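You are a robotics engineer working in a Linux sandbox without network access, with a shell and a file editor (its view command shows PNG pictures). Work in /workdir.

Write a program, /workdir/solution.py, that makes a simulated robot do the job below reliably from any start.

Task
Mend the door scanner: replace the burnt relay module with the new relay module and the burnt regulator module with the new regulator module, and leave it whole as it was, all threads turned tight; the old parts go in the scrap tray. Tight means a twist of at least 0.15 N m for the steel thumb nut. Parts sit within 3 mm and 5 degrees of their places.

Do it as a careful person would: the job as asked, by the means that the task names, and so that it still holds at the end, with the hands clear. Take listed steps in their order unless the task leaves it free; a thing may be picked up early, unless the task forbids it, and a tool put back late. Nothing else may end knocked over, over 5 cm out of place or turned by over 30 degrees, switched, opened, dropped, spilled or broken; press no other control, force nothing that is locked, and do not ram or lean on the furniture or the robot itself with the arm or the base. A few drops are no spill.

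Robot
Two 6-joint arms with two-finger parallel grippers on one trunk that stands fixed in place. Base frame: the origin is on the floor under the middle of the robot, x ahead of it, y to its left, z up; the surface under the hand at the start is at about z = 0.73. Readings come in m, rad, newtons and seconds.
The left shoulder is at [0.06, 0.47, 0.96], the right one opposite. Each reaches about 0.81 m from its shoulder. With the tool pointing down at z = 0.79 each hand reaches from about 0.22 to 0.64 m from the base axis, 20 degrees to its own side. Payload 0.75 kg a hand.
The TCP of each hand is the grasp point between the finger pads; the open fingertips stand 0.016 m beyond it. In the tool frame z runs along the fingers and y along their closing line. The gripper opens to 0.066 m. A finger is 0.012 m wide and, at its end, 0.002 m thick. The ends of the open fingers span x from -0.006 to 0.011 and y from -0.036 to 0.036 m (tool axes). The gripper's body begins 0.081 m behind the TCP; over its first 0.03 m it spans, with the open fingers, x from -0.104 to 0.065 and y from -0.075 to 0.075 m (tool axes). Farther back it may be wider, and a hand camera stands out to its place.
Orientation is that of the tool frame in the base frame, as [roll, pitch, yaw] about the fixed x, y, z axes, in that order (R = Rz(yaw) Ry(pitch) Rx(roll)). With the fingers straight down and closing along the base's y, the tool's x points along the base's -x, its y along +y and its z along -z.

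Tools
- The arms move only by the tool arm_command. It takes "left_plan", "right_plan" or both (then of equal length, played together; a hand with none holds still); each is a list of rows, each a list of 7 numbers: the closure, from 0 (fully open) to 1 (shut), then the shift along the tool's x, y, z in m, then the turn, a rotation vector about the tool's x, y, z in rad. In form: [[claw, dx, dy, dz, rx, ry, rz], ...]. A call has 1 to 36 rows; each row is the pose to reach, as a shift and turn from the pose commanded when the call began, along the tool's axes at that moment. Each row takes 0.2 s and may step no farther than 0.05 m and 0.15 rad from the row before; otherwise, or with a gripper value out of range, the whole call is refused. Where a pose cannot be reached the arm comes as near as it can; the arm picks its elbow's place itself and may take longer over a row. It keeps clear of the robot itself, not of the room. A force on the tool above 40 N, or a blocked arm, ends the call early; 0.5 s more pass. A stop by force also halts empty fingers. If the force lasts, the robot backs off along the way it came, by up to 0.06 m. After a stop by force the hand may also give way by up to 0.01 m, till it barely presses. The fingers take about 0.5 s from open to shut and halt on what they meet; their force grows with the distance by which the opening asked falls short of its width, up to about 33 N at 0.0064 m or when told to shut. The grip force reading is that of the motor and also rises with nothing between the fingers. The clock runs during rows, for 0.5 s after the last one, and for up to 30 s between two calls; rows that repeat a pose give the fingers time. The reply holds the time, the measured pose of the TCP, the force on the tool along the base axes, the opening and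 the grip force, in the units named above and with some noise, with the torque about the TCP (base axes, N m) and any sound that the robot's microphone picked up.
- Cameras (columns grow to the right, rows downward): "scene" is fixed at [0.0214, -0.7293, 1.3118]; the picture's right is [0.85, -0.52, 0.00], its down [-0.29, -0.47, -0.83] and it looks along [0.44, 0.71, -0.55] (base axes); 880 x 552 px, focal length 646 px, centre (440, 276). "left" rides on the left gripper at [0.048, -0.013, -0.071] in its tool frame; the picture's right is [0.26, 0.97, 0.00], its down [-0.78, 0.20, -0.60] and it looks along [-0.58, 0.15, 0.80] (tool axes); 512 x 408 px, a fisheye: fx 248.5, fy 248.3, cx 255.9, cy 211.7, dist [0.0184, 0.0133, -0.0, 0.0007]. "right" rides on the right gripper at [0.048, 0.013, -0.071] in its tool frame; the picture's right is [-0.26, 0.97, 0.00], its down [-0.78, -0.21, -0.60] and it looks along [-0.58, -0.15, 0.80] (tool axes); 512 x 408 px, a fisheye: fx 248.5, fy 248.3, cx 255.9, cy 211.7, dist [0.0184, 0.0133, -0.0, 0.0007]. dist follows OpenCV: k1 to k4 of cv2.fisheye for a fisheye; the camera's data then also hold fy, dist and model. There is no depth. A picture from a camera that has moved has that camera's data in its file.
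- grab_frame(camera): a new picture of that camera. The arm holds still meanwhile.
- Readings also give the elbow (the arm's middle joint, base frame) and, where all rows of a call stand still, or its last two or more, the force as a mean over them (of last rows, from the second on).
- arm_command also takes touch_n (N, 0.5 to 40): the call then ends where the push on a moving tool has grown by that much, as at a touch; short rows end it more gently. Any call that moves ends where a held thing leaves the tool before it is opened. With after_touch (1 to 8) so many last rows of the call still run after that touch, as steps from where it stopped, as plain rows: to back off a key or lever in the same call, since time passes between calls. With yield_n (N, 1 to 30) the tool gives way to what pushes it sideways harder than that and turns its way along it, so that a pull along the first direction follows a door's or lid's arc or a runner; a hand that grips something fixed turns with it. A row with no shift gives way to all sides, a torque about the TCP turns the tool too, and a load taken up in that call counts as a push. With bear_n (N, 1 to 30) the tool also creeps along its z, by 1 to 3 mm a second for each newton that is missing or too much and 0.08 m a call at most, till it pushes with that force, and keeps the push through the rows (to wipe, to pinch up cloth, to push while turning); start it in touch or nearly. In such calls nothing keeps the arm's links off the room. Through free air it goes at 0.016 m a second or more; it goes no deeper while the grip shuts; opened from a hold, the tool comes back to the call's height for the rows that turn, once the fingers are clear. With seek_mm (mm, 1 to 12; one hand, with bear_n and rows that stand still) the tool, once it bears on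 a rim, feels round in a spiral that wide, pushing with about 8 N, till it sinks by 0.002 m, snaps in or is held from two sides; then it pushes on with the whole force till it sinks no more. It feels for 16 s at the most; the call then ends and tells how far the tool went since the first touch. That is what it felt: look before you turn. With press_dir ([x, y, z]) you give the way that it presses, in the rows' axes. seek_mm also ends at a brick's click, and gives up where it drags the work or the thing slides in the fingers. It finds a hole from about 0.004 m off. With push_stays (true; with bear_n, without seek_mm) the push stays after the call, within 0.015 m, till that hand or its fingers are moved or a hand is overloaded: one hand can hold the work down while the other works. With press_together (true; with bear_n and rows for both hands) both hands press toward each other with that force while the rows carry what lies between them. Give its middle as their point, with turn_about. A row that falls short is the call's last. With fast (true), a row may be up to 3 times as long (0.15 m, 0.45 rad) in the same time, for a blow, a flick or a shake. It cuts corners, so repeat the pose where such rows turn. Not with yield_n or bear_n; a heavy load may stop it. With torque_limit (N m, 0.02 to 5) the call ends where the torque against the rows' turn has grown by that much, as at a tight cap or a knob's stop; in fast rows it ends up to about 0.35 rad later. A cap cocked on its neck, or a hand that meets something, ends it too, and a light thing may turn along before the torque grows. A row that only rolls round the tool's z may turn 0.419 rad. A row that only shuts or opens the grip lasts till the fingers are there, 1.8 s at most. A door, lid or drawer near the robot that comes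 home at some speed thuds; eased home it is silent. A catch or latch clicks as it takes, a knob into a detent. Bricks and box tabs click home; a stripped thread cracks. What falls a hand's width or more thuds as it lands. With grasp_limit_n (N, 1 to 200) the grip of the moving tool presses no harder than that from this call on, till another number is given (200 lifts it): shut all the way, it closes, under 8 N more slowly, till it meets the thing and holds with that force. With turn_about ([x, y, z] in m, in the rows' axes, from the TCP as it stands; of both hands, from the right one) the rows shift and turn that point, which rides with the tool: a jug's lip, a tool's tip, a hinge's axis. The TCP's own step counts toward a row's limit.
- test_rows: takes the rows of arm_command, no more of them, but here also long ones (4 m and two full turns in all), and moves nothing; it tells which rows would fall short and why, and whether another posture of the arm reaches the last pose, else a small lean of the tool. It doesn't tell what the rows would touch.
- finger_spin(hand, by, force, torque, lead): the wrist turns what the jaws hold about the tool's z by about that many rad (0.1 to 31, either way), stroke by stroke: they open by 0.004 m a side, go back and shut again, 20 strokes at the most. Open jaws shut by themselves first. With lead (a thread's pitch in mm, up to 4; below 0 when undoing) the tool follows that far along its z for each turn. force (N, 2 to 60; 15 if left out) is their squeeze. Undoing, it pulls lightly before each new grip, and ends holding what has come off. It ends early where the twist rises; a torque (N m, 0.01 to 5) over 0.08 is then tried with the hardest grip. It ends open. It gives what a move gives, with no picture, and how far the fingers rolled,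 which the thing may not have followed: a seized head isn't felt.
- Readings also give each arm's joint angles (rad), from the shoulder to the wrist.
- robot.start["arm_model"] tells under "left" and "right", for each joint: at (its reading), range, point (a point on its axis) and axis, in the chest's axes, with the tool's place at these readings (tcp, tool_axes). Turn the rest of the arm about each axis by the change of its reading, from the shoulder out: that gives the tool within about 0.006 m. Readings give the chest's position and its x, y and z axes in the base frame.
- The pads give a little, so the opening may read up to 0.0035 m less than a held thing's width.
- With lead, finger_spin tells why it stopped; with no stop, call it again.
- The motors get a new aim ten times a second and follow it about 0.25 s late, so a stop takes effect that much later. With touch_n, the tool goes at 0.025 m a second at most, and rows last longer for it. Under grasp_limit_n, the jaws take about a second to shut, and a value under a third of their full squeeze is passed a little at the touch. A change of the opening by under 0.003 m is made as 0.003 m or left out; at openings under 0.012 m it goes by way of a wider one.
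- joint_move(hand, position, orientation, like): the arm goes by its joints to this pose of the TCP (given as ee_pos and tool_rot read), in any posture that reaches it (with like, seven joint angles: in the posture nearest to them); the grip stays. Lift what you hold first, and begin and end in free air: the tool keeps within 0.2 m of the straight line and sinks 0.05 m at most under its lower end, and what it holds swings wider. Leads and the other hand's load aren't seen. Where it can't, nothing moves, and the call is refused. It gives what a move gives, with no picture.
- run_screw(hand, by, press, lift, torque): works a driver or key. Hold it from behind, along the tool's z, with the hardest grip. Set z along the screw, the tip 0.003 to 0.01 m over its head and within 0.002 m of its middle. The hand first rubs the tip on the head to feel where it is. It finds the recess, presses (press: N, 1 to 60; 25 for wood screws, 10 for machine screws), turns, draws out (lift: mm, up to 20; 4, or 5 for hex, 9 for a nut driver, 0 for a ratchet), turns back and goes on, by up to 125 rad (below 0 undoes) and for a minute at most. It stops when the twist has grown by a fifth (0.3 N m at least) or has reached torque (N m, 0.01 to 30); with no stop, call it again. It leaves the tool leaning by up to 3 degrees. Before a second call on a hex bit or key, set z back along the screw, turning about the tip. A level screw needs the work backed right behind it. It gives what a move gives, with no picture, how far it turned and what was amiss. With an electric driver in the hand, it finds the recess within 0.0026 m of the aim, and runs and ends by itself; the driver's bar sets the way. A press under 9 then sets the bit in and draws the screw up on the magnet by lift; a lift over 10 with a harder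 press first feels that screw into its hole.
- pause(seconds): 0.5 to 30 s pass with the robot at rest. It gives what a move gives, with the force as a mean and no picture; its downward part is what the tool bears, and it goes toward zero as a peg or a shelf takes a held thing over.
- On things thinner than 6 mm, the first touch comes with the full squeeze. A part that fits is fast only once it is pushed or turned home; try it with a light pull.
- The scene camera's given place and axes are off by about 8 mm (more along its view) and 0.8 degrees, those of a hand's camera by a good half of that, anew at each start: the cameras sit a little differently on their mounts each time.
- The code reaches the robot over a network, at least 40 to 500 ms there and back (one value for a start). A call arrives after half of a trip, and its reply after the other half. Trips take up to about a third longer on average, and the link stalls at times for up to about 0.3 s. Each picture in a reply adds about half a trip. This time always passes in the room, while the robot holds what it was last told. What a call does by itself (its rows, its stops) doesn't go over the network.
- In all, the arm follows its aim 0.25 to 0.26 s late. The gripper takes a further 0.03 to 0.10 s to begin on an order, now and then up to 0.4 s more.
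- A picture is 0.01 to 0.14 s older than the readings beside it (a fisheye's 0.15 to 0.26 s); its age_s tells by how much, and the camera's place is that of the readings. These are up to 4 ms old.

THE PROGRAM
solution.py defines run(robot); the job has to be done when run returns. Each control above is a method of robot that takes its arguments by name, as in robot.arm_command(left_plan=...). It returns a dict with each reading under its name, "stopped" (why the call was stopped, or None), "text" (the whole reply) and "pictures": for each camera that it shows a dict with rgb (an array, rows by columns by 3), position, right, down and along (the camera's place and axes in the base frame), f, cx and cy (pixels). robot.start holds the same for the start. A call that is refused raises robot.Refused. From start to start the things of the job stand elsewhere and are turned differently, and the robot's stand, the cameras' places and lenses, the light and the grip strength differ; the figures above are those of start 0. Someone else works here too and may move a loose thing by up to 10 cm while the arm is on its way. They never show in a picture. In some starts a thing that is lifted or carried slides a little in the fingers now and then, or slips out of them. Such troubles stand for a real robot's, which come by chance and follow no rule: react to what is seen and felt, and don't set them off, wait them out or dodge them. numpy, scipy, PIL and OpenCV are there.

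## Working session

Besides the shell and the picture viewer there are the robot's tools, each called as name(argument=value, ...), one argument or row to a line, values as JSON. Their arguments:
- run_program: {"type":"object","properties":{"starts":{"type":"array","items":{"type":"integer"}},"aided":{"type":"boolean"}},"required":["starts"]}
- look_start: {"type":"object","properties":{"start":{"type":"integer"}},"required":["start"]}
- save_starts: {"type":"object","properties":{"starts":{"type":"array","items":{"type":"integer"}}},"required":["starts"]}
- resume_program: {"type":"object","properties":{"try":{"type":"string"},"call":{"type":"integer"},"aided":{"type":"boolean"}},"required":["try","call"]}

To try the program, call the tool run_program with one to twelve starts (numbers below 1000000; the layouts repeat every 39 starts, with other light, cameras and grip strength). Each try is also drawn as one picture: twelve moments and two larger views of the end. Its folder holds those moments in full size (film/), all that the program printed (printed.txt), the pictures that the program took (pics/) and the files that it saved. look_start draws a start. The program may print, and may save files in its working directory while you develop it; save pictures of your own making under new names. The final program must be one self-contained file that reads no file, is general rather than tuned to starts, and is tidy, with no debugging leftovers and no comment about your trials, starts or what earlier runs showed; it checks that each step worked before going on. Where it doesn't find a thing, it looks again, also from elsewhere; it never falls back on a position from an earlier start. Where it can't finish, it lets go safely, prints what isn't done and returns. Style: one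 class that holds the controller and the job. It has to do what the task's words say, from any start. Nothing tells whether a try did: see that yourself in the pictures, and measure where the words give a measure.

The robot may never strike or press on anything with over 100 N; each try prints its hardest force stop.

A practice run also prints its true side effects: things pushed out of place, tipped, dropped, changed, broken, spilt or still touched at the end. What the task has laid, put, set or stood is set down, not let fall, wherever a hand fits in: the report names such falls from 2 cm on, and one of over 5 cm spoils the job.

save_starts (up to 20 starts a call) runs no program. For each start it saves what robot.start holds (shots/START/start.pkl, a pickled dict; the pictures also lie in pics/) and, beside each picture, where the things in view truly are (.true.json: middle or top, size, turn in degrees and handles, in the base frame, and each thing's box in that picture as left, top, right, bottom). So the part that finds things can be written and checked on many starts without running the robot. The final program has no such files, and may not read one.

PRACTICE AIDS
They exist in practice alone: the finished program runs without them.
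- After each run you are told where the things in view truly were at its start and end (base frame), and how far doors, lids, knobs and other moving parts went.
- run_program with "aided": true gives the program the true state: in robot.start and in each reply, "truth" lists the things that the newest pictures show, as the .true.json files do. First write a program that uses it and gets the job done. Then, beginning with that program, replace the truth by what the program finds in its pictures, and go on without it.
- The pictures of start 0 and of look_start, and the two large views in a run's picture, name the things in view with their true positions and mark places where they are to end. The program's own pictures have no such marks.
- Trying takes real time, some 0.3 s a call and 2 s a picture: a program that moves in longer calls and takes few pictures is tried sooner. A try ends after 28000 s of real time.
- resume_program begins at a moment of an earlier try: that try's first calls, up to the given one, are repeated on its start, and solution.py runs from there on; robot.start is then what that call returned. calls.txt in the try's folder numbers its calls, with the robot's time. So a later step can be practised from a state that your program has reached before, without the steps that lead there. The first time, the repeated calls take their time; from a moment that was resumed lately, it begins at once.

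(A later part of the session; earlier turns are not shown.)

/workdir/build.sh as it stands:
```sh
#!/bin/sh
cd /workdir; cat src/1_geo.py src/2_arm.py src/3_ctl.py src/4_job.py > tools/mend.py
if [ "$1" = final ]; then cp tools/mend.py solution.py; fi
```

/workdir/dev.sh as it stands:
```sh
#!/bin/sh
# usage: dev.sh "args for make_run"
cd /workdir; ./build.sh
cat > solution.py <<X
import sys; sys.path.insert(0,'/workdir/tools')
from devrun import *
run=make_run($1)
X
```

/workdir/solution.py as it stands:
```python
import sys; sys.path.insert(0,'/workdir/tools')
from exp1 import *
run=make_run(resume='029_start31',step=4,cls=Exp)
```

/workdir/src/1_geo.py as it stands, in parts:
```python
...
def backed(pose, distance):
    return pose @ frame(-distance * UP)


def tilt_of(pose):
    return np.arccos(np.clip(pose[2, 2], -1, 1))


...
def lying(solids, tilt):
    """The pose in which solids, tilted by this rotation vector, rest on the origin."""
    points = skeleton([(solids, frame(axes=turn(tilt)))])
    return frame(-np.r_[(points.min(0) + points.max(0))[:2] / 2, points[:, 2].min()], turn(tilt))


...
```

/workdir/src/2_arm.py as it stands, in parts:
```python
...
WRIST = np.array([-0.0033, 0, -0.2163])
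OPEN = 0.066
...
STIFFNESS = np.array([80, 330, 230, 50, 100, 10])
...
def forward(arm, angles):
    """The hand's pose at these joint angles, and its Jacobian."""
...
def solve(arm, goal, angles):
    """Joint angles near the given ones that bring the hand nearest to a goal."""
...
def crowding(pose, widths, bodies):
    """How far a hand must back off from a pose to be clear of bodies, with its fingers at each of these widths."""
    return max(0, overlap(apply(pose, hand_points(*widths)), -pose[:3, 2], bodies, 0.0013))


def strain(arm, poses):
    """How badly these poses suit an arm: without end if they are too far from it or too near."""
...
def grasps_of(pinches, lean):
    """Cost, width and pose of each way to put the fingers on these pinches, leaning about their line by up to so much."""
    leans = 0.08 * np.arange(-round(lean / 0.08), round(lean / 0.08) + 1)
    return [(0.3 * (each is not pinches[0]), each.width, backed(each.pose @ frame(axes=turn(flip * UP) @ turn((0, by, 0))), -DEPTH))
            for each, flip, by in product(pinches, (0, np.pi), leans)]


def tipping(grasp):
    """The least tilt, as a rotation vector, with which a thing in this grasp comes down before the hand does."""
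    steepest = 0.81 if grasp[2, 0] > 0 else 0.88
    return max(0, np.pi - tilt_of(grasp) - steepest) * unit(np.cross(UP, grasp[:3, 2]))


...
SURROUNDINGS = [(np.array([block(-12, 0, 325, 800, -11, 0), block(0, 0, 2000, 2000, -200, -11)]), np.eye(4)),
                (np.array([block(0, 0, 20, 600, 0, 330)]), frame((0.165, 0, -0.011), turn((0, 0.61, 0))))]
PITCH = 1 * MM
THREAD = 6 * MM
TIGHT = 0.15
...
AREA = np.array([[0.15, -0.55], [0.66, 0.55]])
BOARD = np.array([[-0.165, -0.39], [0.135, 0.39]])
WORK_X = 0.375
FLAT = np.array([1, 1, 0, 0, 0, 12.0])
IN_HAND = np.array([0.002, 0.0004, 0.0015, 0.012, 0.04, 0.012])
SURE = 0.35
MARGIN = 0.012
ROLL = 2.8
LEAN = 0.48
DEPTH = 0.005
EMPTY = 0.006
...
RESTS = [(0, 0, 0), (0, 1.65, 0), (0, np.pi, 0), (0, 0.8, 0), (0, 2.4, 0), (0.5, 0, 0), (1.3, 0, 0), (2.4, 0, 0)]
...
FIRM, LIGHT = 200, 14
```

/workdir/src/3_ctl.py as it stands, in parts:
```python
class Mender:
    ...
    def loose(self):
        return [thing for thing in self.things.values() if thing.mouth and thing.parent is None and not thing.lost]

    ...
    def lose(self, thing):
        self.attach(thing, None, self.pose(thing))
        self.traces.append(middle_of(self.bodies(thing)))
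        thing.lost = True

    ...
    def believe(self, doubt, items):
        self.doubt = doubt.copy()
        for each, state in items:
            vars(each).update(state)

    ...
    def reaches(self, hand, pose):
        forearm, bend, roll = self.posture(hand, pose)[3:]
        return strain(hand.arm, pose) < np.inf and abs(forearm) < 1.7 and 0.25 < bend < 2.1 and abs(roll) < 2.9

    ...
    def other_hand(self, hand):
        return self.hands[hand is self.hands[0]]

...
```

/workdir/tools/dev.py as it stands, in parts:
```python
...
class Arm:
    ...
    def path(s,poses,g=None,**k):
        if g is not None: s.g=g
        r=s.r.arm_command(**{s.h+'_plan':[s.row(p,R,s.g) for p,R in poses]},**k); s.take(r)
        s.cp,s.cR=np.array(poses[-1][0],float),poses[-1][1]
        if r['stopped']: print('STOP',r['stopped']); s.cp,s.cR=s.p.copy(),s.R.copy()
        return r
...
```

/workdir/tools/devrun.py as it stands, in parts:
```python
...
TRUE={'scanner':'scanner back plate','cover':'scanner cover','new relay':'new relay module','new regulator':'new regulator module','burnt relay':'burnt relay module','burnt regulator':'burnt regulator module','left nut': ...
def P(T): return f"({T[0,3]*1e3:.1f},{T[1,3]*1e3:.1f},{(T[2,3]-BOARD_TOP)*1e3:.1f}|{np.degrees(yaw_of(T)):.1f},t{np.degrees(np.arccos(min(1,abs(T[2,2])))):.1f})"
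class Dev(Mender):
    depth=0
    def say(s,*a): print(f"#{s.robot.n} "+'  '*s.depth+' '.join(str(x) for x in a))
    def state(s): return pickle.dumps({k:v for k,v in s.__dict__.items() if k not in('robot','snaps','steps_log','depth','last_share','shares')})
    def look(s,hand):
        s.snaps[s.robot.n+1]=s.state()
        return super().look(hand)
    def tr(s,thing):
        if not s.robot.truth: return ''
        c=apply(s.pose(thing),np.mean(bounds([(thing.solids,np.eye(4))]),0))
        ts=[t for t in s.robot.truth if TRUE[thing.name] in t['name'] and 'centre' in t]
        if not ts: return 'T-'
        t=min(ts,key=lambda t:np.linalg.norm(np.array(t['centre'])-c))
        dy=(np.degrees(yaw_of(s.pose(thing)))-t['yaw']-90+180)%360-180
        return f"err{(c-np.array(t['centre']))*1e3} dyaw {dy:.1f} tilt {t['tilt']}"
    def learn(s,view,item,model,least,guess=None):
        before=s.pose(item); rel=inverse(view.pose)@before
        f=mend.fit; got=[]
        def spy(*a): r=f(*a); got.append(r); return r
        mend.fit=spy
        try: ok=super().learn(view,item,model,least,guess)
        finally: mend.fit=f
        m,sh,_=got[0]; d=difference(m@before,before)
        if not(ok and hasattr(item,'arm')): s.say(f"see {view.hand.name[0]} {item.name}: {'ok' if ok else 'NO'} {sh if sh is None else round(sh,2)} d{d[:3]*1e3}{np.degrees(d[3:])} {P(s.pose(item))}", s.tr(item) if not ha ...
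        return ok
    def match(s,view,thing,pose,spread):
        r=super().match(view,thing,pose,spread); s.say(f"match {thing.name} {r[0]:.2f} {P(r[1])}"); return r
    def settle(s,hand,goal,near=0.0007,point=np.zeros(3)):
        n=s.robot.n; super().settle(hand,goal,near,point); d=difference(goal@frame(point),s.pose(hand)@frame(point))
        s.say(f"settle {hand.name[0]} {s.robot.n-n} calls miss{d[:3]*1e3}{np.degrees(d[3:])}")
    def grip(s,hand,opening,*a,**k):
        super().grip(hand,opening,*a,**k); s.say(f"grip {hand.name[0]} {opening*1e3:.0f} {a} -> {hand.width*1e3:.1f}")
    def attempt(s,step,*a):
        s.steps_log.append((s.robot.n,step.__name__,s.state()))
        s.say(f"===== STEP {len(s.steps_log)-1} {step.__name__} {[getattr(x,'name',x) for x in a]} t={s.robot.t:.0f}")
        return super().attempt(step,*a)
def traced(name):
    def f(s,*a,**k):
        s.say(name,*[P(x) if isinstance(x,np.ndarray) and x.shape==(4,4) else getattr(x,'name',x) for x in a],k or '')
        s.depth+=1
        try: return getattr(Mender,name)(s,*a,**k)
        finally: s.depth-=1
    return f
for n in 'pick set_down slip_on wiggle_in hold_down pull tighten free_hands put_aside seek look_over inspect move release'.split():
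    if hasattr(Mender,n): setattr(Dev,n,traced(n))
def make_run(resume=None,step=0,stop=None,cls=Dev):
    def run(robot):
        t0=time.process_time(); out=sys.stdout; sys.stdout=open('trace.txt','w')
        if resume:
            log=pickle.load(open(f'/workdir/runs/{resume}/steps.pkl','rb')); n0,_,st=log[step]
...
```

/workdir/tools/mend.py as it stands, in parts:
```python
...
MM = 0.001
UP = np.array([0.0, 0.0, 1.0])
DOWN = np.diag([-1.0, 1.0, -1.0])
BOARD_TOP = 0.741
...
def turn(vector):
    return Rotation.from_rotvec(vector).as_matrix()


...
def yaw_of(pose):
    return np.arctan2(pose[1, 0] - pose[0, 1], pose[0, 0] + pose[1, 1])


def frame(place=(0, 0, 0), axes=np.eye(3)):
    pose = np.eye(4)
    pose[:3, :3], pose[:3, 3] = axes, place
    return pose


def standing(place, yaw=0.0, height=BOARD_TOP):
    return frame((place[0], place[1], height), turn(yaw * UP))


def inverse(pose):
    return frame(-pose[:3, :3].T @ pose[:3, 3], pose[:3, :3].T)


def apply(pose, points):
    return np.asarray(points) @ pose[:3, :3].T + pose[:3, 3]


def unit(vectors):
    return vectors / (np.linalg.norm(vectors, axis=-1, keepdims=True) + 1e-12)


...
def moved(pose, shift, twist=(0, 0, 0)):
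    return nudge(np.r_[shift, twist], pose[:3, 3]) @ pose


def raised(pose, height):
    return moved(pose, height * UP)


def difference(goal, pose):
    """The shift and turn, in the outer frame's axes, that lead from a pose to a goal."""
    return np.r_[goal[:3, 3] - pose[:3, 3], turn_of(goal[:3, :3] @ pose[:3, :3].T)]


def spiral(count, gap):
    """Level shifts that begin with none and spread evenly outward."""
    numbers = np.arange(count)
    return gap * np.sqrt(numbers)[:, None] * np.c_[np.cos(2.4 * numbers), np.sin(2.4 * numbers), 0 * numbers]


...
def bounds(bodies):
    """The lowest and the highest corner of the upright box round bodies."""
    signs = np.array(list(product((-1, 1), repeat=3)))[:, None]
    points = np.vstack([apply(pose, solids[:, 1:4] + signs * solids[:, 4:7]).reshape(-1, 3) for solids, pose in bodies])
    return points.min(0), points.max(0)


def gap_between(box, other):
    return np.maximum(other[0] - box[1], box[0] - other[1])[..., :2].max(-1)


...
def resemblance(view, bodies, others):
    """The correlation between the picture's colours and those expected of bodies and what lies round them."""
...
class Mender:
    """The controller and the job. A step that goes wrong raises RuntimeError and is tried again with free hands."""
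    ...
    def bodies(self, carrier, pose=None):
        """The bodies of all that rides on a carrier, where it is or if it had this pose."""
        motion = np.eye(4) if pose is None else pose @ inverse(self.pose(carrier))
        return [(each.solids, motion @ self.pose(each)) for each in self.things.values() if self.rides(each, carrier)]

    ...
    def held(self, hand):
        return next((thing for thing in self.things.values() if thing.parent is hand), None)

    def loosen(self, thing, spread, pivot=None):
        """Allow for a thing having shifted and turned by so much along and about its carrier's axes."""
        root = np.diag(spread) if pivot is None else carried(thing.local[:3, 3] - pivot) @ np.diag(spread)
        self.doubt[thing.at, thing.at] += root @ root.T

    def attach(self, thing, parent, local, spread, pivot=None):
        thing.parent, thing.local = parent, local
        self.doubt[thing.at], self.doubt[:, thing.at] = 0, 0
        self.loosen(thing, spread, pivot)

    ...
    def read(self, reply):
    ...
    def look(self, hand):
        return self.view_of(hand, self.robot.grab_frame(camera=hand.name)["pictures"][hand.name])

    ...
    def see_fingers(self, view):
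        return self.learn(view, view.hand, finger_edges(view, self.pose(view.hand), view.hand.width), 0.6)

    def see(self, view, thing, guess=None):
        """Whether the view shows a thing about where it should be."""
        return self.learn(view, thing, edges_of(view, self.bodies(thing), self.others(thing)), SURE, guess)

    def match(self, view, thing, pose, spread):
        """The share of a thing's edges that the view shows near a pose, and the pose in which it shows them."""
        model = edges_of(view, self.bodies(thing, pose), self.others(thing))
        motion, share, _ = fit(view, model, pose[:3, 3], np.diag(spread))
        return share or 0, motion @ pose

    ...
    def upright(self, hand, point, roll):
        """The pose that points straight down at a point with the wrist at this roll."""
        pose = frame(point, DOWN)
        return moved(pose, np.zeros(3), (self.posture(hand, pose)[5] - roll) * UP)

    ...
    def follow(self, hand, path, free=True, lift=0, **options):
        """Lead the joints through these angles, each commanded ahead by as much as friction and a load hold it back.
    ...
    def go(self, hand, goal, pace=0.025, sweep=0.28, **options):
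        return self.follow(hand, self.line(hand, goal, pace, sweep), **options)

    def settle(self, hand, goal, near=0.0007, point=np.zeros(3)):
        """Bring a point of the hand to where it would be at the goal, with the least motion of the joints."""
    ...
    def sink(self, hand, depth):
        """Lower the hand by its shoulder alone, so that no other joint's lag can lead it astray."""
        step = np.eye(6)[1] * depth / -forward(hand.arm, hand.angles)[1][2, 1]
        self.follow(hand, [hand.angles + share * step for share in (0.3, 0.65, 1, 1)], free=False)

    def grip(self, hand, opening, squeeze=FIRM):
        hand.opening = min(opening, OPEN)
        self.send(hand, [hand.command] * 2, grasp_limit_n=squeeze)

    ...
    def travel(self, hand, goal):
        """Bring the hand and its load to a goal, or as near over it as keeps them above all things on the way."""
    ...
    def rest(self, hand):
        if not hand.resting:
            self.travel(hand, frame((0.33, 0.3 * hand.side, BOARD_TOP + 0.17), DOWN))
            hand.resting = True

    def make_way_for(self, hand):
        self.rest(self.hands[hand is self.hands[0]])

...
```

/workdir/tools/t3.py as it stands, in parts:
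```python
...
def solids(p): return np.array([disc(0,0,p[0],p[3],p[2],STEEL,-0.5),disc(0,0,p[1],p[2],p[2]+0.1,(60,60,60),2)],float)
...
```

```bash
cd /workdir && cat > src/4_job.py <<'X'
    # Finding things

    def hand_near(self, place):
        return min(self.hands, key=lambda hand: np.linalg.norm(place[:2] - hand.arm.points[1, :2]))

    def look_over(self, hand, place, height, roll):
        """Look from this height over a place on the board, or from as near to it as the hand gets."""
        shoulder = hand.arm.points[1]
        way = np.r_[max(place[0], 0.27), place[1], shoulder[2]] - shoulder
        reach = np.sqrt(0.575 ** 2 - (BOARD_TOP + height - WRIST[2] - shoulder[2]) ** 2)
        point = standing(shoulder + unit(way) * np.clip(np.linalg.norm(way), 0.25, reach), 0, BOARD_TOP + height)[:3, 3]
        self.make_way_for(hand)
        hand.opening = OPEN
        self.travel(hand, self.upright(hand, point, roll))
        view = self.look(hand)
        self.see_fingers(view)
        return view

    def find(self, view, thing):
        """Look for a thing all over the board as far as the view shows it."""
        score, pose = (self.guesses(view, thing, AREA, RESTS[:3], 5) or [(0, None)])[0]
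        if score < LIKELY:
            return False
        if thing.mouth:
            return self.inspect(thing, pose)
        if thing.lost:
            ray = pose[:3, 3] - view.pose[:3, 3]
            self.attach(thing, None, standing(pose[:3, 3] + ray * (BOARD_TOP - pose[2, 3]) / ray[2], yaw_of(pose)), 0.015 * FLAT)
        seen = self.see(view, thing, guess=pose @ inverse(self.pose(thing))) > 0
        thing.lost &= not seen
        return seen

    def inspect(self, thing, pose):
        """Look closely from two sides at where a part seems to lie, and settle whether and how it does."""
        low, high = bounds(self.bodies(thing, pose))
        place, height = (low + high) / 2, high[2] - BOARD_TOP + 0.03 + 0.25 * np.linalg.norm(high - low)
        views = [self.look_over(self.hand_near(place), place, height, roll) for roll in (-1.2, 1.2)]
        before, area, trials = self.beliefs(), place[:2] + [[-0.04], [0.04]], []
        for view, other in (views, views[::-1]):
            for _, guess in self.guesses(view, thing, area, RESTS, 8)[:4]:
                self.attach(thing, None, guess, ANYHOW)
                scores = [self.see(view, thing, 0.2, np.eye(4)), self.see(other, thing, 0.2)]
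                scores += [resemblance(each, self.bodies(thing), self.others(thing)) for each in views]
                trials.append((np.mean(scores) - 10 * self.misfit(thing, self.pose(thing)), self.beliefs()))
                self.believe(*before)
        score, beliefs = max(trials, key=first_of, default=(0, None))
        if score < LIKELY:
            return False
        self.believe(*beliefs)
        thing.lost = False
        self.see_home(thing)
        return True

    def see_home(self, thing):
        """Note if a part has come to lie where it belongs: a burnt module in the tray, a nut on its own stud."""
        on_scanner = inverse(self.pose(self.scanner) @ thing.seat) @ self.pose(thing)
        in_tray = inverse(self.pose(self.tray)) @ self.pose(thing)
        if thing.name.startswith("burnt") and np.all(np.abs(bounds([(thing.solids, in_tray)])) < (0.053, 0.078, 0.045)):
            self.attach(thing, self.tray, in_tray)
        elif thing.name.endswith("nut") and tilt_of(on_scanner) < 0.2 and np.all(np.abs(on_scanner[:3, 3]) < (0.003, 0.003, 0.009)):
            self.attach(thing, self.scanner, raised(thing.seat, THREAD))

    def seek(self, things):
        """Look for those of these things that are lost, first where they last were and then all over the board."""
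        sweep = [(x, side * y) for x, y in ((0.38, 0.16), (0.36, 0.34), (0.5, 0.2), (0.28, 0.1)) for side in (1, -1)]
        looks = [*product(self.traces, (0, 2, -2)), *((np.array(place), roll) for roll in (0, 2) for place in sweep)]
        while lost := [thing for thing in things if thing.lost]:
            if not looks:
                raise RuntimeError(f"can't find the {' or the '.join(thing.name for thing in lost)}")
            place, roll = looks.pop(0)
            view = self.look_over(self.hand_near(place), place, 0.17, roll)
            for thing in lost:
                self.find(view, thing)
        self.traces = []

    def survey(self):
        """Find the scanner and the tray, and choose a work place that both arms reach."""
        for hand in self.hands:
            self.see_fingers(self.look(hand))
            self.rest(hand)
        self.seek([self.scanner, self.tray])
        near = self.hand_near(self.pose(self.scanner)[:3, 3])
        for hand in (near, self.other_hand(near)):
            self.calibrate(hand)
        self.board = standing(self.pose(self.scanner)[:3, 3])
        self.fixtures = [(solids, self.board @ pose) for solids, pose in SURROUNDINGS]
        self.work_place = standing((max(WORK_X, self.board[0, 3] + BOARD[0, 0] + 0.03), 0))

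    def calibrate(self, hand):
        """Learn an arm's errors by looking at the scanner from three sides."""
        seen = 0
        for height, roll in ((0.15, 0), (0.13, 1.5), (0.13, -1.5), (0.17, 0.7), (0.17, -0.7)):
            view = self.look_over(hand, self.pose(self.scanner)[:3, 3], height, roll)
            seen += (seen and self.see(view, self.scanner) > 0) or self.find(view, self.scanner)
            if seen == 3:
                return
        if not seen:
            raise RuntimeError(f"the {hand.name} camera doesn't make out the scanner")

    def confirm(self, view, thing):
        """Make sure that a thing is where it should be, allowing for a small shift."""
        carrier = thing.parent or thing
        for shift, least in ((0.001, SURE), (0.006, 0.5)):
            self.loosen(carrier, shift * FLAT)
            if self.see(view, carrier, least):
                return
        self.lose(carrier)
        raise RuntimeError(f"the {carrier.name} isn't where it was")

    def patrol(self):
        """Look whether the loose parts still lie where they did."""
        for hand in self.hands:
            things = [thing for thing in self.loose() if self.hand_near(self.pose(thing)[:3, 3]) is hand]
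            if things:
                self.rest(hand)
                view = self.look(hand)
            for thing in things:
                if 0 != self.match(view, thing, self.pose(thing), 0.002 * FLAT + 0.002)[0] < 0.35:
                    self.lose(thing)

    def scanner_is_down(self, hand):
        score, pose = self.match(self.look(hand), self.scanner, self.pose(self.scanner), [0.003, 0.003, 0.003, 0.05, 0.05, 0.04])
        return score > SURE and apply(pose, [(0, -0.066, 0), (0, 0.066, 0)])[:, 2].max() < BOARD_TOP + 0.005

    # Planning

    def way_of_scanner(self):
        """Boxes round the scanner on its way from where it is to the work place."""
        way = difference(self.work_place, self.pose(self.scanner))
        return [bounds(self.bodies(self.scanner, moved(self.pose(self.scanner), share * way[:3], share * way[3:])))
                for share in np.linspace(0, 1, 6)]

    def hand_for(self, nut):
        return self.hand_near(apply(self.work_place, nut.seat[:3, 3]))

    def spaces(self, solids, yaw, hands, taken):
        """Poses all over the board for solids, the cheapest first, with their cost, which grows as room gets short."""
        (x0, y0), (x1, y1) = BOARD + self.board[:2, 3]
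        places = np.array(list(product(np.arange(x0, x1, 0.005), np.arange(y0, y1, 0.005), [BOARD_TOP])))
        low, high = bounds([(solids, standing((0, 0), yaw, 0))])
        box = places + low, places + high
        room = [gap_between(box, other) - 0.025 - 0.35 * max(high[2], other[1][2] - BOARD_TOP) for other in taken]
        reach = np.min([np.linalg.norm((places - hand.arm.points[1])[:, :2], axis=1) for hand in hands], 0)
        room += [0.565 - reach, reach - 0.26, *(box[0][:, :2] - (x0, y0)).T, *((x1, y1) - box[1][:, :2]).T]
        if high[2] > 0.045:
            room.append(gap_between(box, apply(self.work_place, [(-0.04, -0.27, 0), (0.04, 0.27, 0)])))
        room = np.min(room, 0)
        costs = np.linalg.norm(places - self.work_place[:3, 3], axis=1) - 2 * np.minimum(room, 0.01) - 50 * np.minimum(room, 0)
        costs[room < -0.02] = np.inf
        while costs.min() < np.inf:
            best = costs.argmin()
            yield costs[best], standing(places[best], yaw)
            costs[np.linalg.norm(places - places[best], axis=1) < 0.05] = np.inf

    def free_places(self, thing):
        """Costs and poses of other places on the board for a part; a nut leaves the best ones to the larger parts."""
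        taken = [self.box(each) for each in [*self.loose(), self.tray] if each is not thing] + self.way_of_scanner()
        hands, yaws = self.hands, np.pi * (np.arange(-3, 5) / 4 if thing.solids[0, 5] < 0.04 else np.arange(2))
        if thing.name.endswith("nut"):
            for each in (self.things[name] for name in STACK if self.things[name].parent is self.scanner):
                taken += [bounds([(each.solids, pose)]) for _, pose in islice(self.spaces(each.solids, 0, hands, taken), 1)]
            hands = [self.hand_for(thing)]
        return [(cost + 0.05 * abs(yaw) + 0.5 * (np.linalg.norm(difference(pose, self.pose(thing))[:3]) < 0.03), pose)
                for yaw in yaws for cost, pose in self.spaces(thing.solids, yaw, hands, taken)]

    def plan(self, thing, goals, hands, grasps):
        """The best way to take a thing for one of these goals, each with its cost, or None if there is none.

        Where the hand would come down before the thing does, the goal is tipped: the thing is righted as far as may be.
        """
        here, others, options = self.pose(thing), self.others(thing) + self.fixtures, []
        for number, (cost, _, grasp) in enumerate(grasps):
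            lean, tilt = np.pi - tilt_of(here @ grasp), tipping(grasp)
            if lean < 1 and goals:
                ends = np.array([goal for _, goal in goals]) @ (lying(thing.solids, tilt) if tilt.any() else np.eye(4))
                for hand in hands:
                    costs = cost + lean + 3 * np.linalg.norm(tilt) + strain(hand.arm, here @ grasp) + strain(hand.arm, ends @ grasp)
                    options += [(each + price, number, hand, end) for each, (price, _), end in zip(costs, goals, ends) if each < np.inf]

        @cache
        def fitted(number):
            _, width, grasp = grasps[number]
            for opening in np.minimum(width + np.array([0.02, 0.01]), OPEN):
                back = crowding(here @ grasp, (opening + 0.005, width + 0.004), others + self.bodies(thing))
                if back < 0.006:
                    return SimpleNamespace(grasp=backed(grasp, back), width=width, opening=opening)

        @cache
        def at_hand(number, side):
            return fitted(number) and self.reaches(self.hands[side], here @ fitted(number).grasp)

        fit_options = (each for each in sorted(options, key=first_of) if at_hand(each[1], each[2] is self.hands[1]))
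        for _, number, hand, goal in islice(fit_options, 1500):
            poses = [goal @ fitted(number).grasp]
            if tilt_of(goal) > 0.6:
                poses.append(moved(poses[0], 0.01 * UP, np.pi * UP))
            if all(crowding(pose, [fitted(number).width + 0.02], others) < 0.002 and self.reaches(hand, pose) for pose in poses):
                return SimpleNamespace(hand=hand, goal=goal, **vars(fitted(number)))
        return None

    # Handling

    def pick(self, thing, plan):
        hand = plan.hand
        hand.opening = plan.opening
        self.travel(hand, backed(self.pose(thing) @ plan.grasp, 0.05))
        self.confirm(self.look(hand), thing)
        self.go(hand, backed(self.pose(thing) @ plan.grasp, 0.025))
        self.confirm(self.look(hand), thing)
        self.settle(hand, backed(self.pose(thing) @ plan.grasp, 0.003), near=0.001)
        self.settle(hand, self.pose(thing) @ plan.grasp)
        self.grip(hand, 0)
        if not -0.005 < hand.width - plan.width < 0.003:
            self.lose(thing.parent or thing)
            raise RuntimeError(f"the fingers missed the {thing.name}")

    def take(self, hand, thing, grasp, goal):
        """Note that a hand holds a thing, and where it can set it down if anything goes wrong."""
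        hand.refuge = goal if thing.parent else self.pose(thing)
        self.attach(thing, hand, inverse(grasp), IN_HAND, np.zeros(3))

    def fetch(self, thing, plan):
        self.make_way_for(plan.hand)
        self.pick(thing, plan)
        self.take(plan.hand, thing, plan.grasp, plan.goal)

    def see_held(self, view, thing):
        """Measure how a thing sits in the fingers, allowing for it having slid."""
        for slide in (0.3, 4):
            self.loosen(thing, slide * IN_HAND * [1, 0.2, 1, 0.2, 1, 0.2], np.zeros(3))
            if self.see(view, thing):
                return

    def release(self, hand, thing, parent, local):
        self.attach(thing, parent, local, (0.002 if parent is None else 0.0004) * FLAT)
        self.follow(hand, [hand.angles] * 2, free=False)
        self.grip(hand, hand.width + 0.018)
        self.go(hand, backed(self.pose(hand), 0.03), pace=0.01)

    def set_down(self, hand, thing, place):
        """Carry a held thing to a place, lower it till it stands and let go; if it is tilted, look how it comes to lie."""
        self.travel(hand, place @ inverse(thing.local))
        self.see_held(self.look(hand), thing)
        self.settle(hand, raised(place, 0.002) @ inverse(thing.local), near=0.0015)
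        self.sink(hand, self.pose(thing)[2, 3] - place[2, 3] + 0.0005)
        pose = self.pose(thing)
        if tilt_of(place) < 0.002:
            self.release(hand, thing, None, standing(pose[:3, 3], yaw_of(pose), place[2, 3]))
            self.confirm(self.look(hand), thing)
            self.see_home(thing)
        else:
            self.release(hand, thing, None, pose)
            self.lose(thing)
            self.seek([thing])

    def move(self, thing, plan):
        self.fetch(thing, plan)
        self.set_down(plan.hand, thing, plan.goal)

    def put_aside(self, thing):
        """Move a part to a free place or, if no hand gets at it, move what lies next to it."""
        gaps = [(gap_between(self.box(thing), self.box(each)), each) for each in self.loose() if each is not thing]
        for each in [thing] + [each for gap, each in sorted(gaps, key=first_of) if gap < 0.06]:
            plan = self.plan(each, self.free_places(each), self.hands, grasps_of(each.pinches, np.pi))
            if plan:
                return self.move(each, plan)
        raise RuntimeError(f"no hand gets at the {thing.name}")

    def plan_or_shift(self, thing, goals, hands, grasps):
        """Plan how to take a loose part for one of these poses, first moving it or its neighbours if that is needed."""
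        for _ in range(3):
            plan = self.plan(thing, [(0, goal) for goal in goals], hands, grasps)
            if plan:
                return plan
            self.put_aside(thing)
            self.tidy()
        raise RuntimeError(f"no hand can bring the {thing.name} to its place")

    def untidy(self, thing):
        """Whether a part that is still needed lies askew, against another or in the scanner's way."""
        gaps = [gap_between(self.box(thing), self.box(each)) for each in [*self.loose(), self.tray] if each is not thing]
        gaps += [gap_between(self.box(thing), box) - 0.018 for box in self.way_of_scanner()[1:]]
        return not thing.name.startswith("burnt") and (tilt_of(self.pose(thing)) > 0.17 or min(gaps) < 0)

    def tidy(self):
        """Find all lost things, and put the untidy ones aside from the top down."""
        for _ in range(6):
            self.seek(self.things.values())
            things = [thing for thing in self.loose() if self.untidy(thing)]
            if things:
                self.put_aside(max(things, key=lambda thing: self.box(thing)[1][2]))

    def review(self, hand, thing, shift=0.0005):
        """Measure where a held thing and the scanner are now, and return the thing's pose on the scanner."""
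        view = self.look(hand)
        self.see_held(view, thing)
        self.loosen(self.scanner, shift * FLAT)
        self.see(view, self.scanner)
        return inverse(self.pose(self.scanner)) @ self.pose(thing)

    def line_up(self, hand, thing, mouth):
        """Bring a held thing just over a pose on the scanner; one that hides the scanner stops short of it for a look."""
        for short in (0.06, 0) if hand.width > 0.04 else (0,):
            self.travel(hand, self.pose(self.scanner) @ frame((-short, 0, 0.02)) @ mouth @ inverse(thing.local))
            self.review(hand, thing, 0.001)
        self.go(hand, self.pose(self.scanner) @ raised(mouth, 0.008) @ inverse(thing.local))
        self.review(hand, thing, 0.001)

    def hover(self, hand, thing, goal):
        """Hold a thing where a turn of the shoulder alone would lower it to a goal."""
        slant = forward(hand.arm, hand.angles)[1][:3, 1]
        self.settle(hand, moved(goal, 0.002 * slant / slant[2]) @ inverse(thing.local), near=0.0005, point=thing.local[:3, 3])

    def slip_on(self, hand, thing, seat):
        """Feel a held thing onto the studs, lifting it between tries."""
        mouth = raised(seat, thing.mouth)
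        ends = np.array([(0, -1, 0), (0, 1, 0)]) * 0.8 * thing.solids[0, 5]
        self.line_up(hand, thing, mouth)
        for aside in spiral(12, 0.0007):
            goal = moved(self.pose(self.scanner) @ mouth, aside)
            self.hover(hand, thing, goal)
            self.sink(hand, self.pose(thing)[2, 3] - goal[2, 3] + 0.0045)
            if apply(self.review(hand, thing), ends)[:, 2].max() < mouth[2, 3] - 0.002:
                return
        raise RuntimeError(f"the {thing.name} doesn't go on")

    def wiggle_in(self, hand, thing):
        """Rub a held module lightly over its sockets till it sinks into them."""
        mouth = raised(thing.seat, thing.mouth)
        self.line_up(hand, thing, mouth)
        for _ in range(4):
            goal = self.pose(self.scanner) @ mouth
            self.hover(hand, thing, goal)
            self.sink(hand, 0.005)
            for aside in spiral(9, 0.001):
                self.go(hand, moved(goal, aside - 0.003 * UP) @ inverse(thing.local), free=False, lift=-6)
                if self.pose(thing)[2, 3] < goal[2, 3] - 0.003:
                    break
            if self.review(hand, thing, 0.001)[2, 3] < mouth[2, 3] - 0.002:
                return
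        raise RuntimeError(f"the {thing.name} doesn't go in")

    # The steps of the job

    def carry_scanner(self, place):
        if np.linalg.norm(difference(place, self.pose(self.scanner)) * [1, 1, 1, 0, 0, 0.1]) > 0.006:
            plan = self.plan(self.scanner, [(0, place)], self.hands, grasps_of(self.scanner.pinches, LEAN))
            if plan is None:
                raise RuntimeError("the scanner is out of reach")
            self.move(self.scanner, plan)

    def bring_scanner(self):
        if self.home is None:
            self.home = self.pose(self.scanner)
        self.carry_scanner(self.work_place)

    def return_scanner(self):
        self.carry_scanner(self.home)

    def on_nut(self, hand, nut, roll, rise=0.0):
        return self.upright(hand, apply(self.pose(nut), nut.pinches[0].pose[:3, 3] + (rise - DEPTH) * UP), roll)

    def grip_nut(self, hand, nut, roll, squeeze):
        """Take a new hold of a nut on its stud, with the wrist at this roll."""
        if hand.opening == 0:
            self.grip(hand, 0.036)
        self.go(hand, self.on_nut(hand, nut, roll))
        self.confirm(self.look(hand), nut)
        self.settle(hand, self.on_nut(hand, nut, roll), near=0.0008)
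        self.grip(hand, 0, squeeze)
        if not -0.004 < hand.width - nut.pinches[0].width < 0.001:
            self.lose(nut)
            raise RuntimeError(f"the fingers missed the {nut.name}")

    def turn_nut(self, hand, nut, roll, **options):
        """Roll the wrist to this angle with the nut, following its thread."""
        start = hand.angles[5]
        reply = self.go(hand, self.on_nut(hand, nut, roll, (start - roll) * PITCH / (2 * np.pi)), free=False, **options)
        height = nut.local[2, 3] + (start - hand.angles[5]) * PITCH / (2 * np.pi)
        nut.local = raised(nut.seat, np.clip(height - nut.seat[2, 3], 0, THREAD))
        return reply

    def come_to_nut(self, hand, nut, roll):
        self.make_way_for(hand)
        hand.opening = 0.04
        self.travel(hand, self.on_nut(hand, nut, roll, 0.03))
        self.confirm(self.look(hand), nut)
        self.settle(hand, self.on_nut(hand, nut, roll, 0.014), near=0.0015)

    def take_off_nut(self, nut):
        if nut.parent is None:
            return
        hand, places = self.hand_for(nut), self.free_places(nut)
        if not places:
            raise RuntimeError(f"no room on the board for the {nut.name}")
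        place = self.upright(hand, min(places, key=first_of)[1][:3, 3], 0) @ frame(axes=DOWN)
        self.come_to_nut(hand, nut, ROLL)
        self.grip_nut(hand, nut, ROLL, FIRM)
        self.turn_nut(hand, nut, ROLL - 0.8, sweep=0.06)
        self.turn_nut(hand, nut, -ROLL)
        while nut.local[2, 3] < nut.seat[2, 3] + THREAD - 0.1 * PITCH:
            self.grip_nut(hand, nut, ROLL, LIGHT)
            self.turn_nut(hand, nut, -ROLL)
        self.grip_nut(hand, nut, ROLL, FIRM)
        self.turn_nut(hand, nut, 0)
        on_stud, gripped = nut.local, self.pose(hand)
        self.take(hand, nut, backed(nut.pinches[0].pose, -DEPTH), place)
        self.go(hand, raised(gripped, 0.02), pace=0.004, free=False)
        if not self.scanner_is_down(hand):
            self.go(hand, gripped, pace=0.004, free=False)
            self.attach(nut, self.scanner, raised(on_stud, -PITCH))
            raise RuntimeError(f"the {nut.name} is still on its thread")
        self.set_down(hand, nut, place)

    def take_off(self, thing):
        while thing.parent is not None:
            self.put_aside(thing)

    def leaning(self, hand, point):
        """A grasp across the scanner that leans to the hand's own side and so leaves room for the other hand."""
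        return frame(point, turn(hand.side * np.pi / 2 * UP) @ turn((0, LEAN, 0)) @ DOWN)

    def hold_down(self, hand, y):
        """Press the back plate on the board with the fingertips, on both sides of its circuit board."""
        touch = self.leaning(hand, (0, y, 0.0083))
        self.make_way_for(hand)
        hand.opening = 0.057
        self.travel(hand, raised(self.pose(self.scanner) @ touch, 0.04))
        self.confirm(self.look(hand), self.scanner)
        self.settle(hand, raised(self.pose(self.scanner) @ touch, 0.004), near=0.001)
        for force in (0, 8, 16):
            self.go(hand, raised(self.pose(self.scanner) @ touch, -0.002), pace=0.003, free=False, lift=-force)

    def pull(self, hand, thing, goal):
        """Draw a module out of its sockets while the other hand holds the scanner down."""
        holder, top = self.other_hand(hand), thing.pinches[0]
        self.hold_down(holder, thing.seat[1, 3] + 0.058 * holder.side)
        grasp = self.leaning(hand, top.pose[:3, 3] - 0.0027 * UP)
        self.pick(thing, SimpleNamespace(hand=hand, grasp=grasp, width=top.width, opening=top.width + 0.02))
        gripped = self.pose(hand)
        self.sounds = ""
        for force in range(0, 16, 2):
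            self.go(hand, raised(gripped, 0.004), free=False, lift=force)
            if "pop" in self.sounds or self.pose(hand)[2, 3] > gripped[2, 3] + 0.006:
                break
        self.take(hand, thing, grasp, goal)
        self.go(hand, raised(gripped, 0.025), pace=0.008, free=False)
        if not self.scanner_is_down(hand):
            self.go(hand, gripped, pace=0.005, free=False)
            self.attach(thing, self.scanner, thing.seat)
            raise RuntimeError(f"the {thing.name} doesn't come out")

    def scrap(self, thing, offset):
        hand = self.hand_near(self.pose(self.tray)[:3, 3])
        if thing.parent is not self.tray:
            self.confirm(self.look_over(hand, self.pose(self.tray)[:3, 3], 0.13, 0), self.tray)
        places = [self.pose(self.tray) @ standing((0, offset), yaw, 0.004) for yaw in np.arange(4) * np.pi / 2]
        if thing.parent is self.scanner:
            self.pull(hand, thing, places[0])
            self.set_down(hand, thing, places[0])
            self.make_way_for(hand)
        elif thing.parent is None:
            self.move(thing, self.plan_or_shift(thing, places, self.hands, grasps_of(thing.pinches, np.pi)))
        if thing.parent is not self.tray:
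            raise RuntimeError(f"the {thing.name} isn't in the tray")

    def fetch_for_seat(self, thing):
        plan = self.plan_or_shift(thing, [self.pose(self.scanner) @ thing.seat], self.hands, grasps_of(thing.pinches[:1], LEAN))
        self.fetch(thing, plan)
        return plan.hand

    def plug_in(self, thing):
        hand = self.fetch_for_seat(thing)
        self.sounds = ""
        self.wiggle_in(hand, thing)
        goal = self.pose(self.scanner) @ thing.seat @ inverse(thing.local)
        for force in range(8, 30, 4):
            snapped = "snap" in self.sounds
            self.go(hand, raised(goal, -0.001), free=False, lift=-force)
            if snapped:
                break
        self.go(hand, goal, free=False)
        if "snap" not in self.sounds:
            raise RuntimeError(f"the {thing.name} didn't snap in")
        self.release(hand, thing, self.scanner, thing.seat)

    def put_on(self, thing):
        hand = self.fetch_for_seat(thing)
        self.slip_on(hand, thing, thing.seat)
        self.go(hand, raised(self.pose(self.scanner) @ thing.seat, -0.001) @ inverse(thing.local), pace=0.005, free=False)
        if self.review(hand, thing)[2, 3] > thing.seat[2, 3] + 0.003:
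            raise RuntimeError(f"the {thing.name} sticks on the studs")
        self.release(hand, thing, self.scanner, thing.seat)

    def start_nut(self, hand, nut):
        """Bring a nut from the board, feel it onto its stud and give it its first turn."""
        self.attach(nut, None, standing(self.pose(nut)[:3, 3], 0, self.pose(nut)[2, 3]), 0.001 * (FLAT + np.eye(6)[2]))
        stud = (self.pose(self.scanner) @ nut.seat)[:3, 3]
        goals = [frame(stud, turn(yaw * UP)) for yaw in (0, 2, 4)]
        self.fetch(nut, self.plan_or_shift(nut, goals, [hand], grasps_of(nut.pinches, 0)))
        self.slip_on(hand, nut, inverse(self.pose(self.scanner)) @ frame(stud, (self.upright(hand, stud, -ROLL) @ nut.local)[:3, :3]))
        self.attach(nut, self.scanner, raised(nut.seat, THREAD))
        self.go(hand, self.on_nut(hand, nut, -ROLL, -0.001), free=False)
        self.turn_nut(hand, nut, ROLL, lift=-2)

    def screw_on(self, nut):
        hand = self.hand_for(nut)
        if nut.parent is None:
            self.start_nut(hand, nut)
        else:
            self.come_to_nut(hand, nut, -ROLL)
        while nut.local[2, 3] > nut.seat[2, 3] + 1.1 * PITCH:
            self.grip_nut(hand, nut, -ROLL, LIGHT)
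            self.turn_nut(hand, nut, ROLL)
        self.tighten(hand, nut)
        self.grip(hand, 0.04)
        self.go(hand, raised(self.pose(hand), 0.03))

    def tighten(self, hand, nut):
        """Turn a nut slowly till it bears, and on in small steps till the twist is well over tight, friction apart."""
        for _ in range(4):
            self.grip_nut(hand, nut, -ROLL, FIRM)
            if self.turn_nut(hand, nut, ROLL, sweep=0.12, torque_limit=0.12)["stopped"]:
                break
        self.grip_nut(hand, nut, -1, FIRM)
        twists = [0]
        for _ in range(20):
            self.turn_nut(hand, nut, hand.angles[5] + 0.03 + twists[-1] / STIFFNESS[5], lift=-3)
            behind = solve(hand.arm, hand.command, hand.angles)[5] - hand.angles[5] - hand.lag[5].sum()
            twists.append(behind * STIFFNESS[5])
            if min(twists[-2:]) > 1.8 * TIGHT:
                return
        if max(twists) < 1.4 * TIGHT:
            raise RuntimeError(f"the {nut.name} doesn't get tight")

    def steps(self):
        things = self.things
        nuts = [things["left nut"], things["right nut"]]
        yield "find the scanner and the tray", self.survey
        yield "bring the scanner within reach", self.bring_scanner
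        for hand in self.hands:
            yield f"calibrate the {hand.name} arm", self.calibrate, hand
        for nut in nuts:
            yield f"take off the {nut.name}", self.take_off_nut, nut
        for name in STACK:
            yield f"take off the {name}", self.take_off, things[name]
        for name, offset in (("relay", 0.033), ("regulator", -0.033)):
            yield f"put the burnt {name} in the tray", self.scrap, things[f"burnt {name}"], offset
            yield f"plug in the new {name}", self.plug_in, things[f"new {name}"]
        for name in reversed(STACK):
            yield f"put the {name} back", self.put_on, things[name]
        for nut in nuts:
            yield f"screw the {nut.name} tight", self.screw_on, nut
        yield "put the scanner back in its place", self.return_scanner

    def free_hands(self):
        """Set down what the hands hold and take them out of the way."""
        for hand in sorted((each for each in self.hands if not each.resting), key=lambda each: each.opening):
            thing, refuge, hand.refuge = self.held(hand), hand.refuge, None
            if thing and hand.width > EMPTY and refuge is not None:
                self.set_down(hand, thing, refuge)
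            elif thing:
                self.lose(thing)
            self.grip(hand, hand.opening or hand.width + 0.018)
            self.go(hand, backed(self.pose(hand), 0.02), pace=0.01)
        for hand in self.hands:
            self.rest(hand)

    def attempt(self, step, *arguments):
        """Do a step, with all things in order first; after trouble, free the hands and begin it again."""
        for number in range(8):
            try:
                if number:
                    self.free_hands()
                if self.work_place is not None and step != self.free_hands:
                    self.patrol()
                    self.tidy()
                step(*arguments)
                return True
            except (RuntimeError, self.robot.Refused) as trouble:
                print(f"Trouble: {trouble}")
        return False

    def mend(self):
        steps = list(self.steps())
        while steps and self.attempt(*steps[0][1:]):
            steps.pop(0)
        self.attempt(self.free_hands)
        print("Not done: " + "; ".join(step[0] for step in steps) if steps else "The scanner is mended.")


def run(robot):
    Mender(robot).mend()
X
python3 - <<'X'
def sub(path, old, new):
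    s=open(path).read(); assert s.count(old)==1,(path,old,s.count(old)); open(path,'w').write(s.replace(old,new))
a='/workdir/src/2_arm.py'
sub(a,"SURE = 0.35\n","ANYHOW = np.array([0.01, 0.01, 0.01, 0.15, 0.15, 0.15])\nSURE = 0.35\nLIKELY = 0.45\n")
sub(a,"PITCH = 1 * MM\n",'STACK = ("cover", "coil board", "clamp")\nPITCH = 1 * MM\n')
d='/workdir/tools/devrun.py'
s=open(d).read()
s=s.replace("""        r=super().match(view,thing,pose,spread); s.say(f"match {thing.name} {r[0]:.2f} {P(r[1])}"); return r""","""        r=super().match(view,thing,pose,spread)
        if not s.quiet: s.say(f"match {thing.name} {r[0]:.2f} {P(r[1])}",s.tr(thing))
        return r
    quiet=False
    def guesses(s,view,thing,*a):
        s.quiet=True; t=time.process_time()
        try: r=super().guesses(view,thing,*a)
        finally: s.quiet=False
        s.say(f"guesses {thing.name} {time.process_time()-t:.1f}s",*[f"{a:.2f}{P(b)}" for a,b in r[:4]]); return r
    def inspect(s,thing,pose):
        s.say('inspect',thing.name,P(pose)); s.depth+=1; s.trials=[]
        try: r=super().inspect(thing,pose)
        finally: s.depth-=1; s.trials=None
        s.say('inspected',thing.name,r,P(s.pose(thing)),getattr(thing.parent,'name',None),s.tr(thing)); return r
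    trials=None
    def misfit(s,thing,pose):
        r=super().misfit(thing,pose)
        if s.trials and not s.quiet:
            s.say('trial',*s.trials[-2:],*[f"r{x:.2f}" for x in RES[-2:]],f"misfit {r*1e3:.1f}",P(pose))
        return r
    def plan(s,thing,goals,hands,grasps):
        t=time.process_time(); r=super().plan(thing,goals,hands,grasps)
        s.say(f"plan {thing.name} {len(goals)} goals {time.process_time()-t:.1f}s",r and f"{r.hand.name} w{r.width*1e3:.0f} o{r.opening*1e3:.0f} grasp{r.grasp[:3,3]*1e3} at{P(s.pose(thing)@r.grasp)} goal{P(r.goal)} hand{P(r.goal@r.grasp)}"); return r""")
s=s.replace("""        if not(ok and hasattr(item,'arm')):""","""        if s.trials is not None and not hasattr(item,'arm'): s.trials.append(f"{sh or 0:.2f}")
        elif not(ok and hasattr(item,'arm')):""")
s=s.replace("t{np.degrees(np.arccos(min(1,abs(T[2,2])))):.1f})","t{np.degrees(tilt_of(T)):.0f})")
s=s.replace("class Dev(Mender):","""RES=[]
def _res(*a,f=mend.resemblance):
    r=f(*a); RES.append(r); del RES[:-4]; return r
mend.resemblance=_res
class Dev(Mender):""")
s=s.replace("put_aside seek look_over inspect move release","put_aside look_over release lose")
s=s.replace("getattr(x,'name',x) for x in a],k or '')","getattr(x,'name','' if isinstance(x,SimpleNamespace) else x) for x in a],k or '')")
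open(d,'w').write(s)
X
./dev.sh "" && python3 -c "
import sys; sys.path.insert(0,'tools'); import devrun"; wc -l tools/mend.py
```

```text
1575 tools/mend.py
```

```bash
cd /workdir && ./dev.sh "stop=2"
```

```text
(no output)
```

run_program(
  starts=[14,16,18],
  aided=true,
)

```text
start 14: the program ran to its end; ended at 255 s after 115 calls; force stops 0; side effects: door plate was pushed out of place; picture: runs/032_start14/film.png
truly, at the start (base frame, m): scanner cover middle [0.468, 0.035, 0.774], turned -90.0 degrees; new relay module middle [0.306, 0.126, 0.753], turned 67.0 degrees; new regulator module middle [0.294, 0.31, 0.748], turned 170.0 degrees; steel thumb nut middle [0.468, 0.101, 0.808], turned -90.0 degrees; steel thumb nut middle [0.468, -0.031, 0.808], turned -90.0 degrees; door scrap top [0.379, -0.265, 0.745], turned -90.0 degrees; scrap tray middle [0.379, -0.265, 0.755], turned -90.0 degrees; scanner back plate middle [0.468, 0.035, 0.776], turned -90.0 degrees; grey project board middle [0.456, 0.035, 0.735], turned -90.0 degrees; leaflet middle [0.728, 0.042, 0.863], turned -90.0 degrees
truly, at the end (base frame, m): scanner cover middle [0.378, 0.0, 0.774], turned -88.0 degrees; new relay module middle [0.328, 0.202, 0.753], turned -88.0 degrees; new regulator module middle [0.398, 0.213, 0.753], turned -88.0 degrees; steel thumb nut middle [0.376, 0.066, 0.808], turned -88.0 degrees; steel thumb nut middle [0.38, -0.066, 0.808], turned -88.0 degrees; door scrap top [0.379, -0.265, 0.745], turned -90.0 degrees; scrap tray middle [0.379, -0.265, 0.755], turned -90.0 degrees; grey project board middle [0.456, 0.035, 0.735], turned -90.0 degrees; scanner back plate middle [0.378, 0.0, 0.776], turned -88.0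 degrees
SUMMARY
#115 The scanner is mended.
END calls 115 time 255.2 cpu 101.274697295

start 16: the program ran to its end; ended at 230 s after 101 calls; force stops 0; side effects: door plate was pushed out of place; picture: runs/032_start16/film.png
truly, at the start (base frame, m): scanner cover middle [0.468, 0.035, 0.774], turned -90.0 degrees; new relay module middle [0.306, 0.194, 0.751], turned 166.0 degrees; new regulator module middle [0.381, 0.35, 0.753], turned -139.0 degrees; steel thumb nut middle [0.468, 0.101, 0.808], turned -90.0 degrees; steel thumb nut middle [0.468, -0.031, 0.808], turned -90.0 degrees; door scrap top [0.379, -0.265, 0.745], turned -90.0 degrees; scrap tray middle [0.379, -0.265, 0.755], turned -90.0 degrees; scanner back plate middle [0.468, 0.035, 0.776], turned -90.0 degrees; grey project board middle [0.456, 0.035, 0.735], turned -90.0 degrees; leaflet middle [0.726, 0.035, 0.863], turned -90.0 degrees
truly, at the end (base frame, m): scanner cover middle [0.384, 0.001, 0.774], turned -87.0 degrees; new relay module middle [0.378, 0.217, 0.753], turned -86.0 degrees; steel thumb nut middle [0.38, 0.067, 0.808], turned -87.0 degrees; steel thumb nut middle [0.387, -0.065, 0.808], turned -87.0 degrees; door scrap top [0.379, -0.265, 0.745], turned -90.0 degrees; scrap tray middle [0.379, -0.265, 0.755], turned -90.0 degrees; grey project board middle [0.456, 0.035, 0.735], turned -90.0 degrees; scanner back plate middle [0.384, 0.001, 0.776], turned -87.0 degrees
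SUMMARY
#71 Trouble: something is in the way of the left hand
#101 The scanner is mended.
END calls 101 time 229.8 cpu 67.27595552000001

start 18: the program ran to its end; ended at 169 s after 77 calls; force stops 0; side effects: door relay is still touched; picture: runs/032_start18/film.png
truly, at the start (base frame, m): scanner cover middle [0.468, 0.035, 0.774], turned -90.0 degrees; new relay module middle [0.278, 0.16, 0.743], turned 76.0 degrees; new regulator module middle [0.425, 0.275, 0.753], turned 81.0 degrees; steel thumb nut middle [0.469, 0.101, 0.808], turned -90.0 degrees; steel thumb nut middle [0.469, -0.031, 0.808], turned -90.0 degrees; door scrap top [0.379, -0.265, 0.745], turned -90.0 degrees; scrap tray middle [0.379, -0.265, 0.755], turned -90.0 degrees; scanner back plate middle [0.468, 0.035, 0.776], turned -90.0 degrees; grey project board middle [0.456, 0.035, 0.735], turned -90.0 degrees; leaflet middle [0.726, 0.035, 0.863], turned -90.0 degrees
truly, at the end (base frame, m): scanner cover middle [0.468, 0.035, 0.774], turned -90.0 degrees; new relay module middle [0.274, 0.159, 0.743], turned 73.0 degrees; new regulator module middle [0.425, 0.275, 0.753], turned 81.0 degrees; steel thumb nut middle [0.469, 0.101, 0.808], turned -90.0 degrees; steel thumb nut middle [0.469, -0.031, 0.808], turned -90.0 degrees; door scrap top [0.379, -0.265, 0.745], turned -90.0 degrees; scrap tray middle [0.379, -0.265, 0.755], turned -90.0 degrees; grey project board middle [0.456, 0.035, 0.735], turned -90.0 degrees; scanner back plate middle [0.468, 0.035, 0.776], turned -90.0 degrees
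SUMMARY
#47 Trouble: the new relay isn't where it was
#48 Trouble: row 1 steps farther than a row can; nothing moved
#49 Trouble: row 1 steps farther than a row can; nothing moved
#50 Trouble: row 1 steps farther than a row can; nothing moved
#51 Trouble: row 1 steps farther than a row can; nothing moved
#52 Trouble: row 1 steps farther than a row can; nothing moved
#53 Trouble: row 1 steps farther than a row can; nothing moved
#54 Trouble: row 1 steps farther than a row can; nothing moved
#55 Trouble: row 1 steps farther than a row can; nothing moved
#56 Trouble: row 1 steps farther than a row can; nothing moved
#57 Trouble: row 1 steps farther than a row can; nothing moved
#58 Trouble: row 1 steps farther than a row can; nothing moved
#59 Trouble: row 1 steps farther than a row can; nothing moved
#60 Trouble: row 1 steps farther than a row can; nothing moved
#61 Trouble: row 1 steps farther than a row can; nothing moved
#62 Trouble: row 1 steps farther than a row can; nothing moved
#62 Not done: bring the scanner within reach
END calls 62 time 168.0 cpu 65.306054799
```

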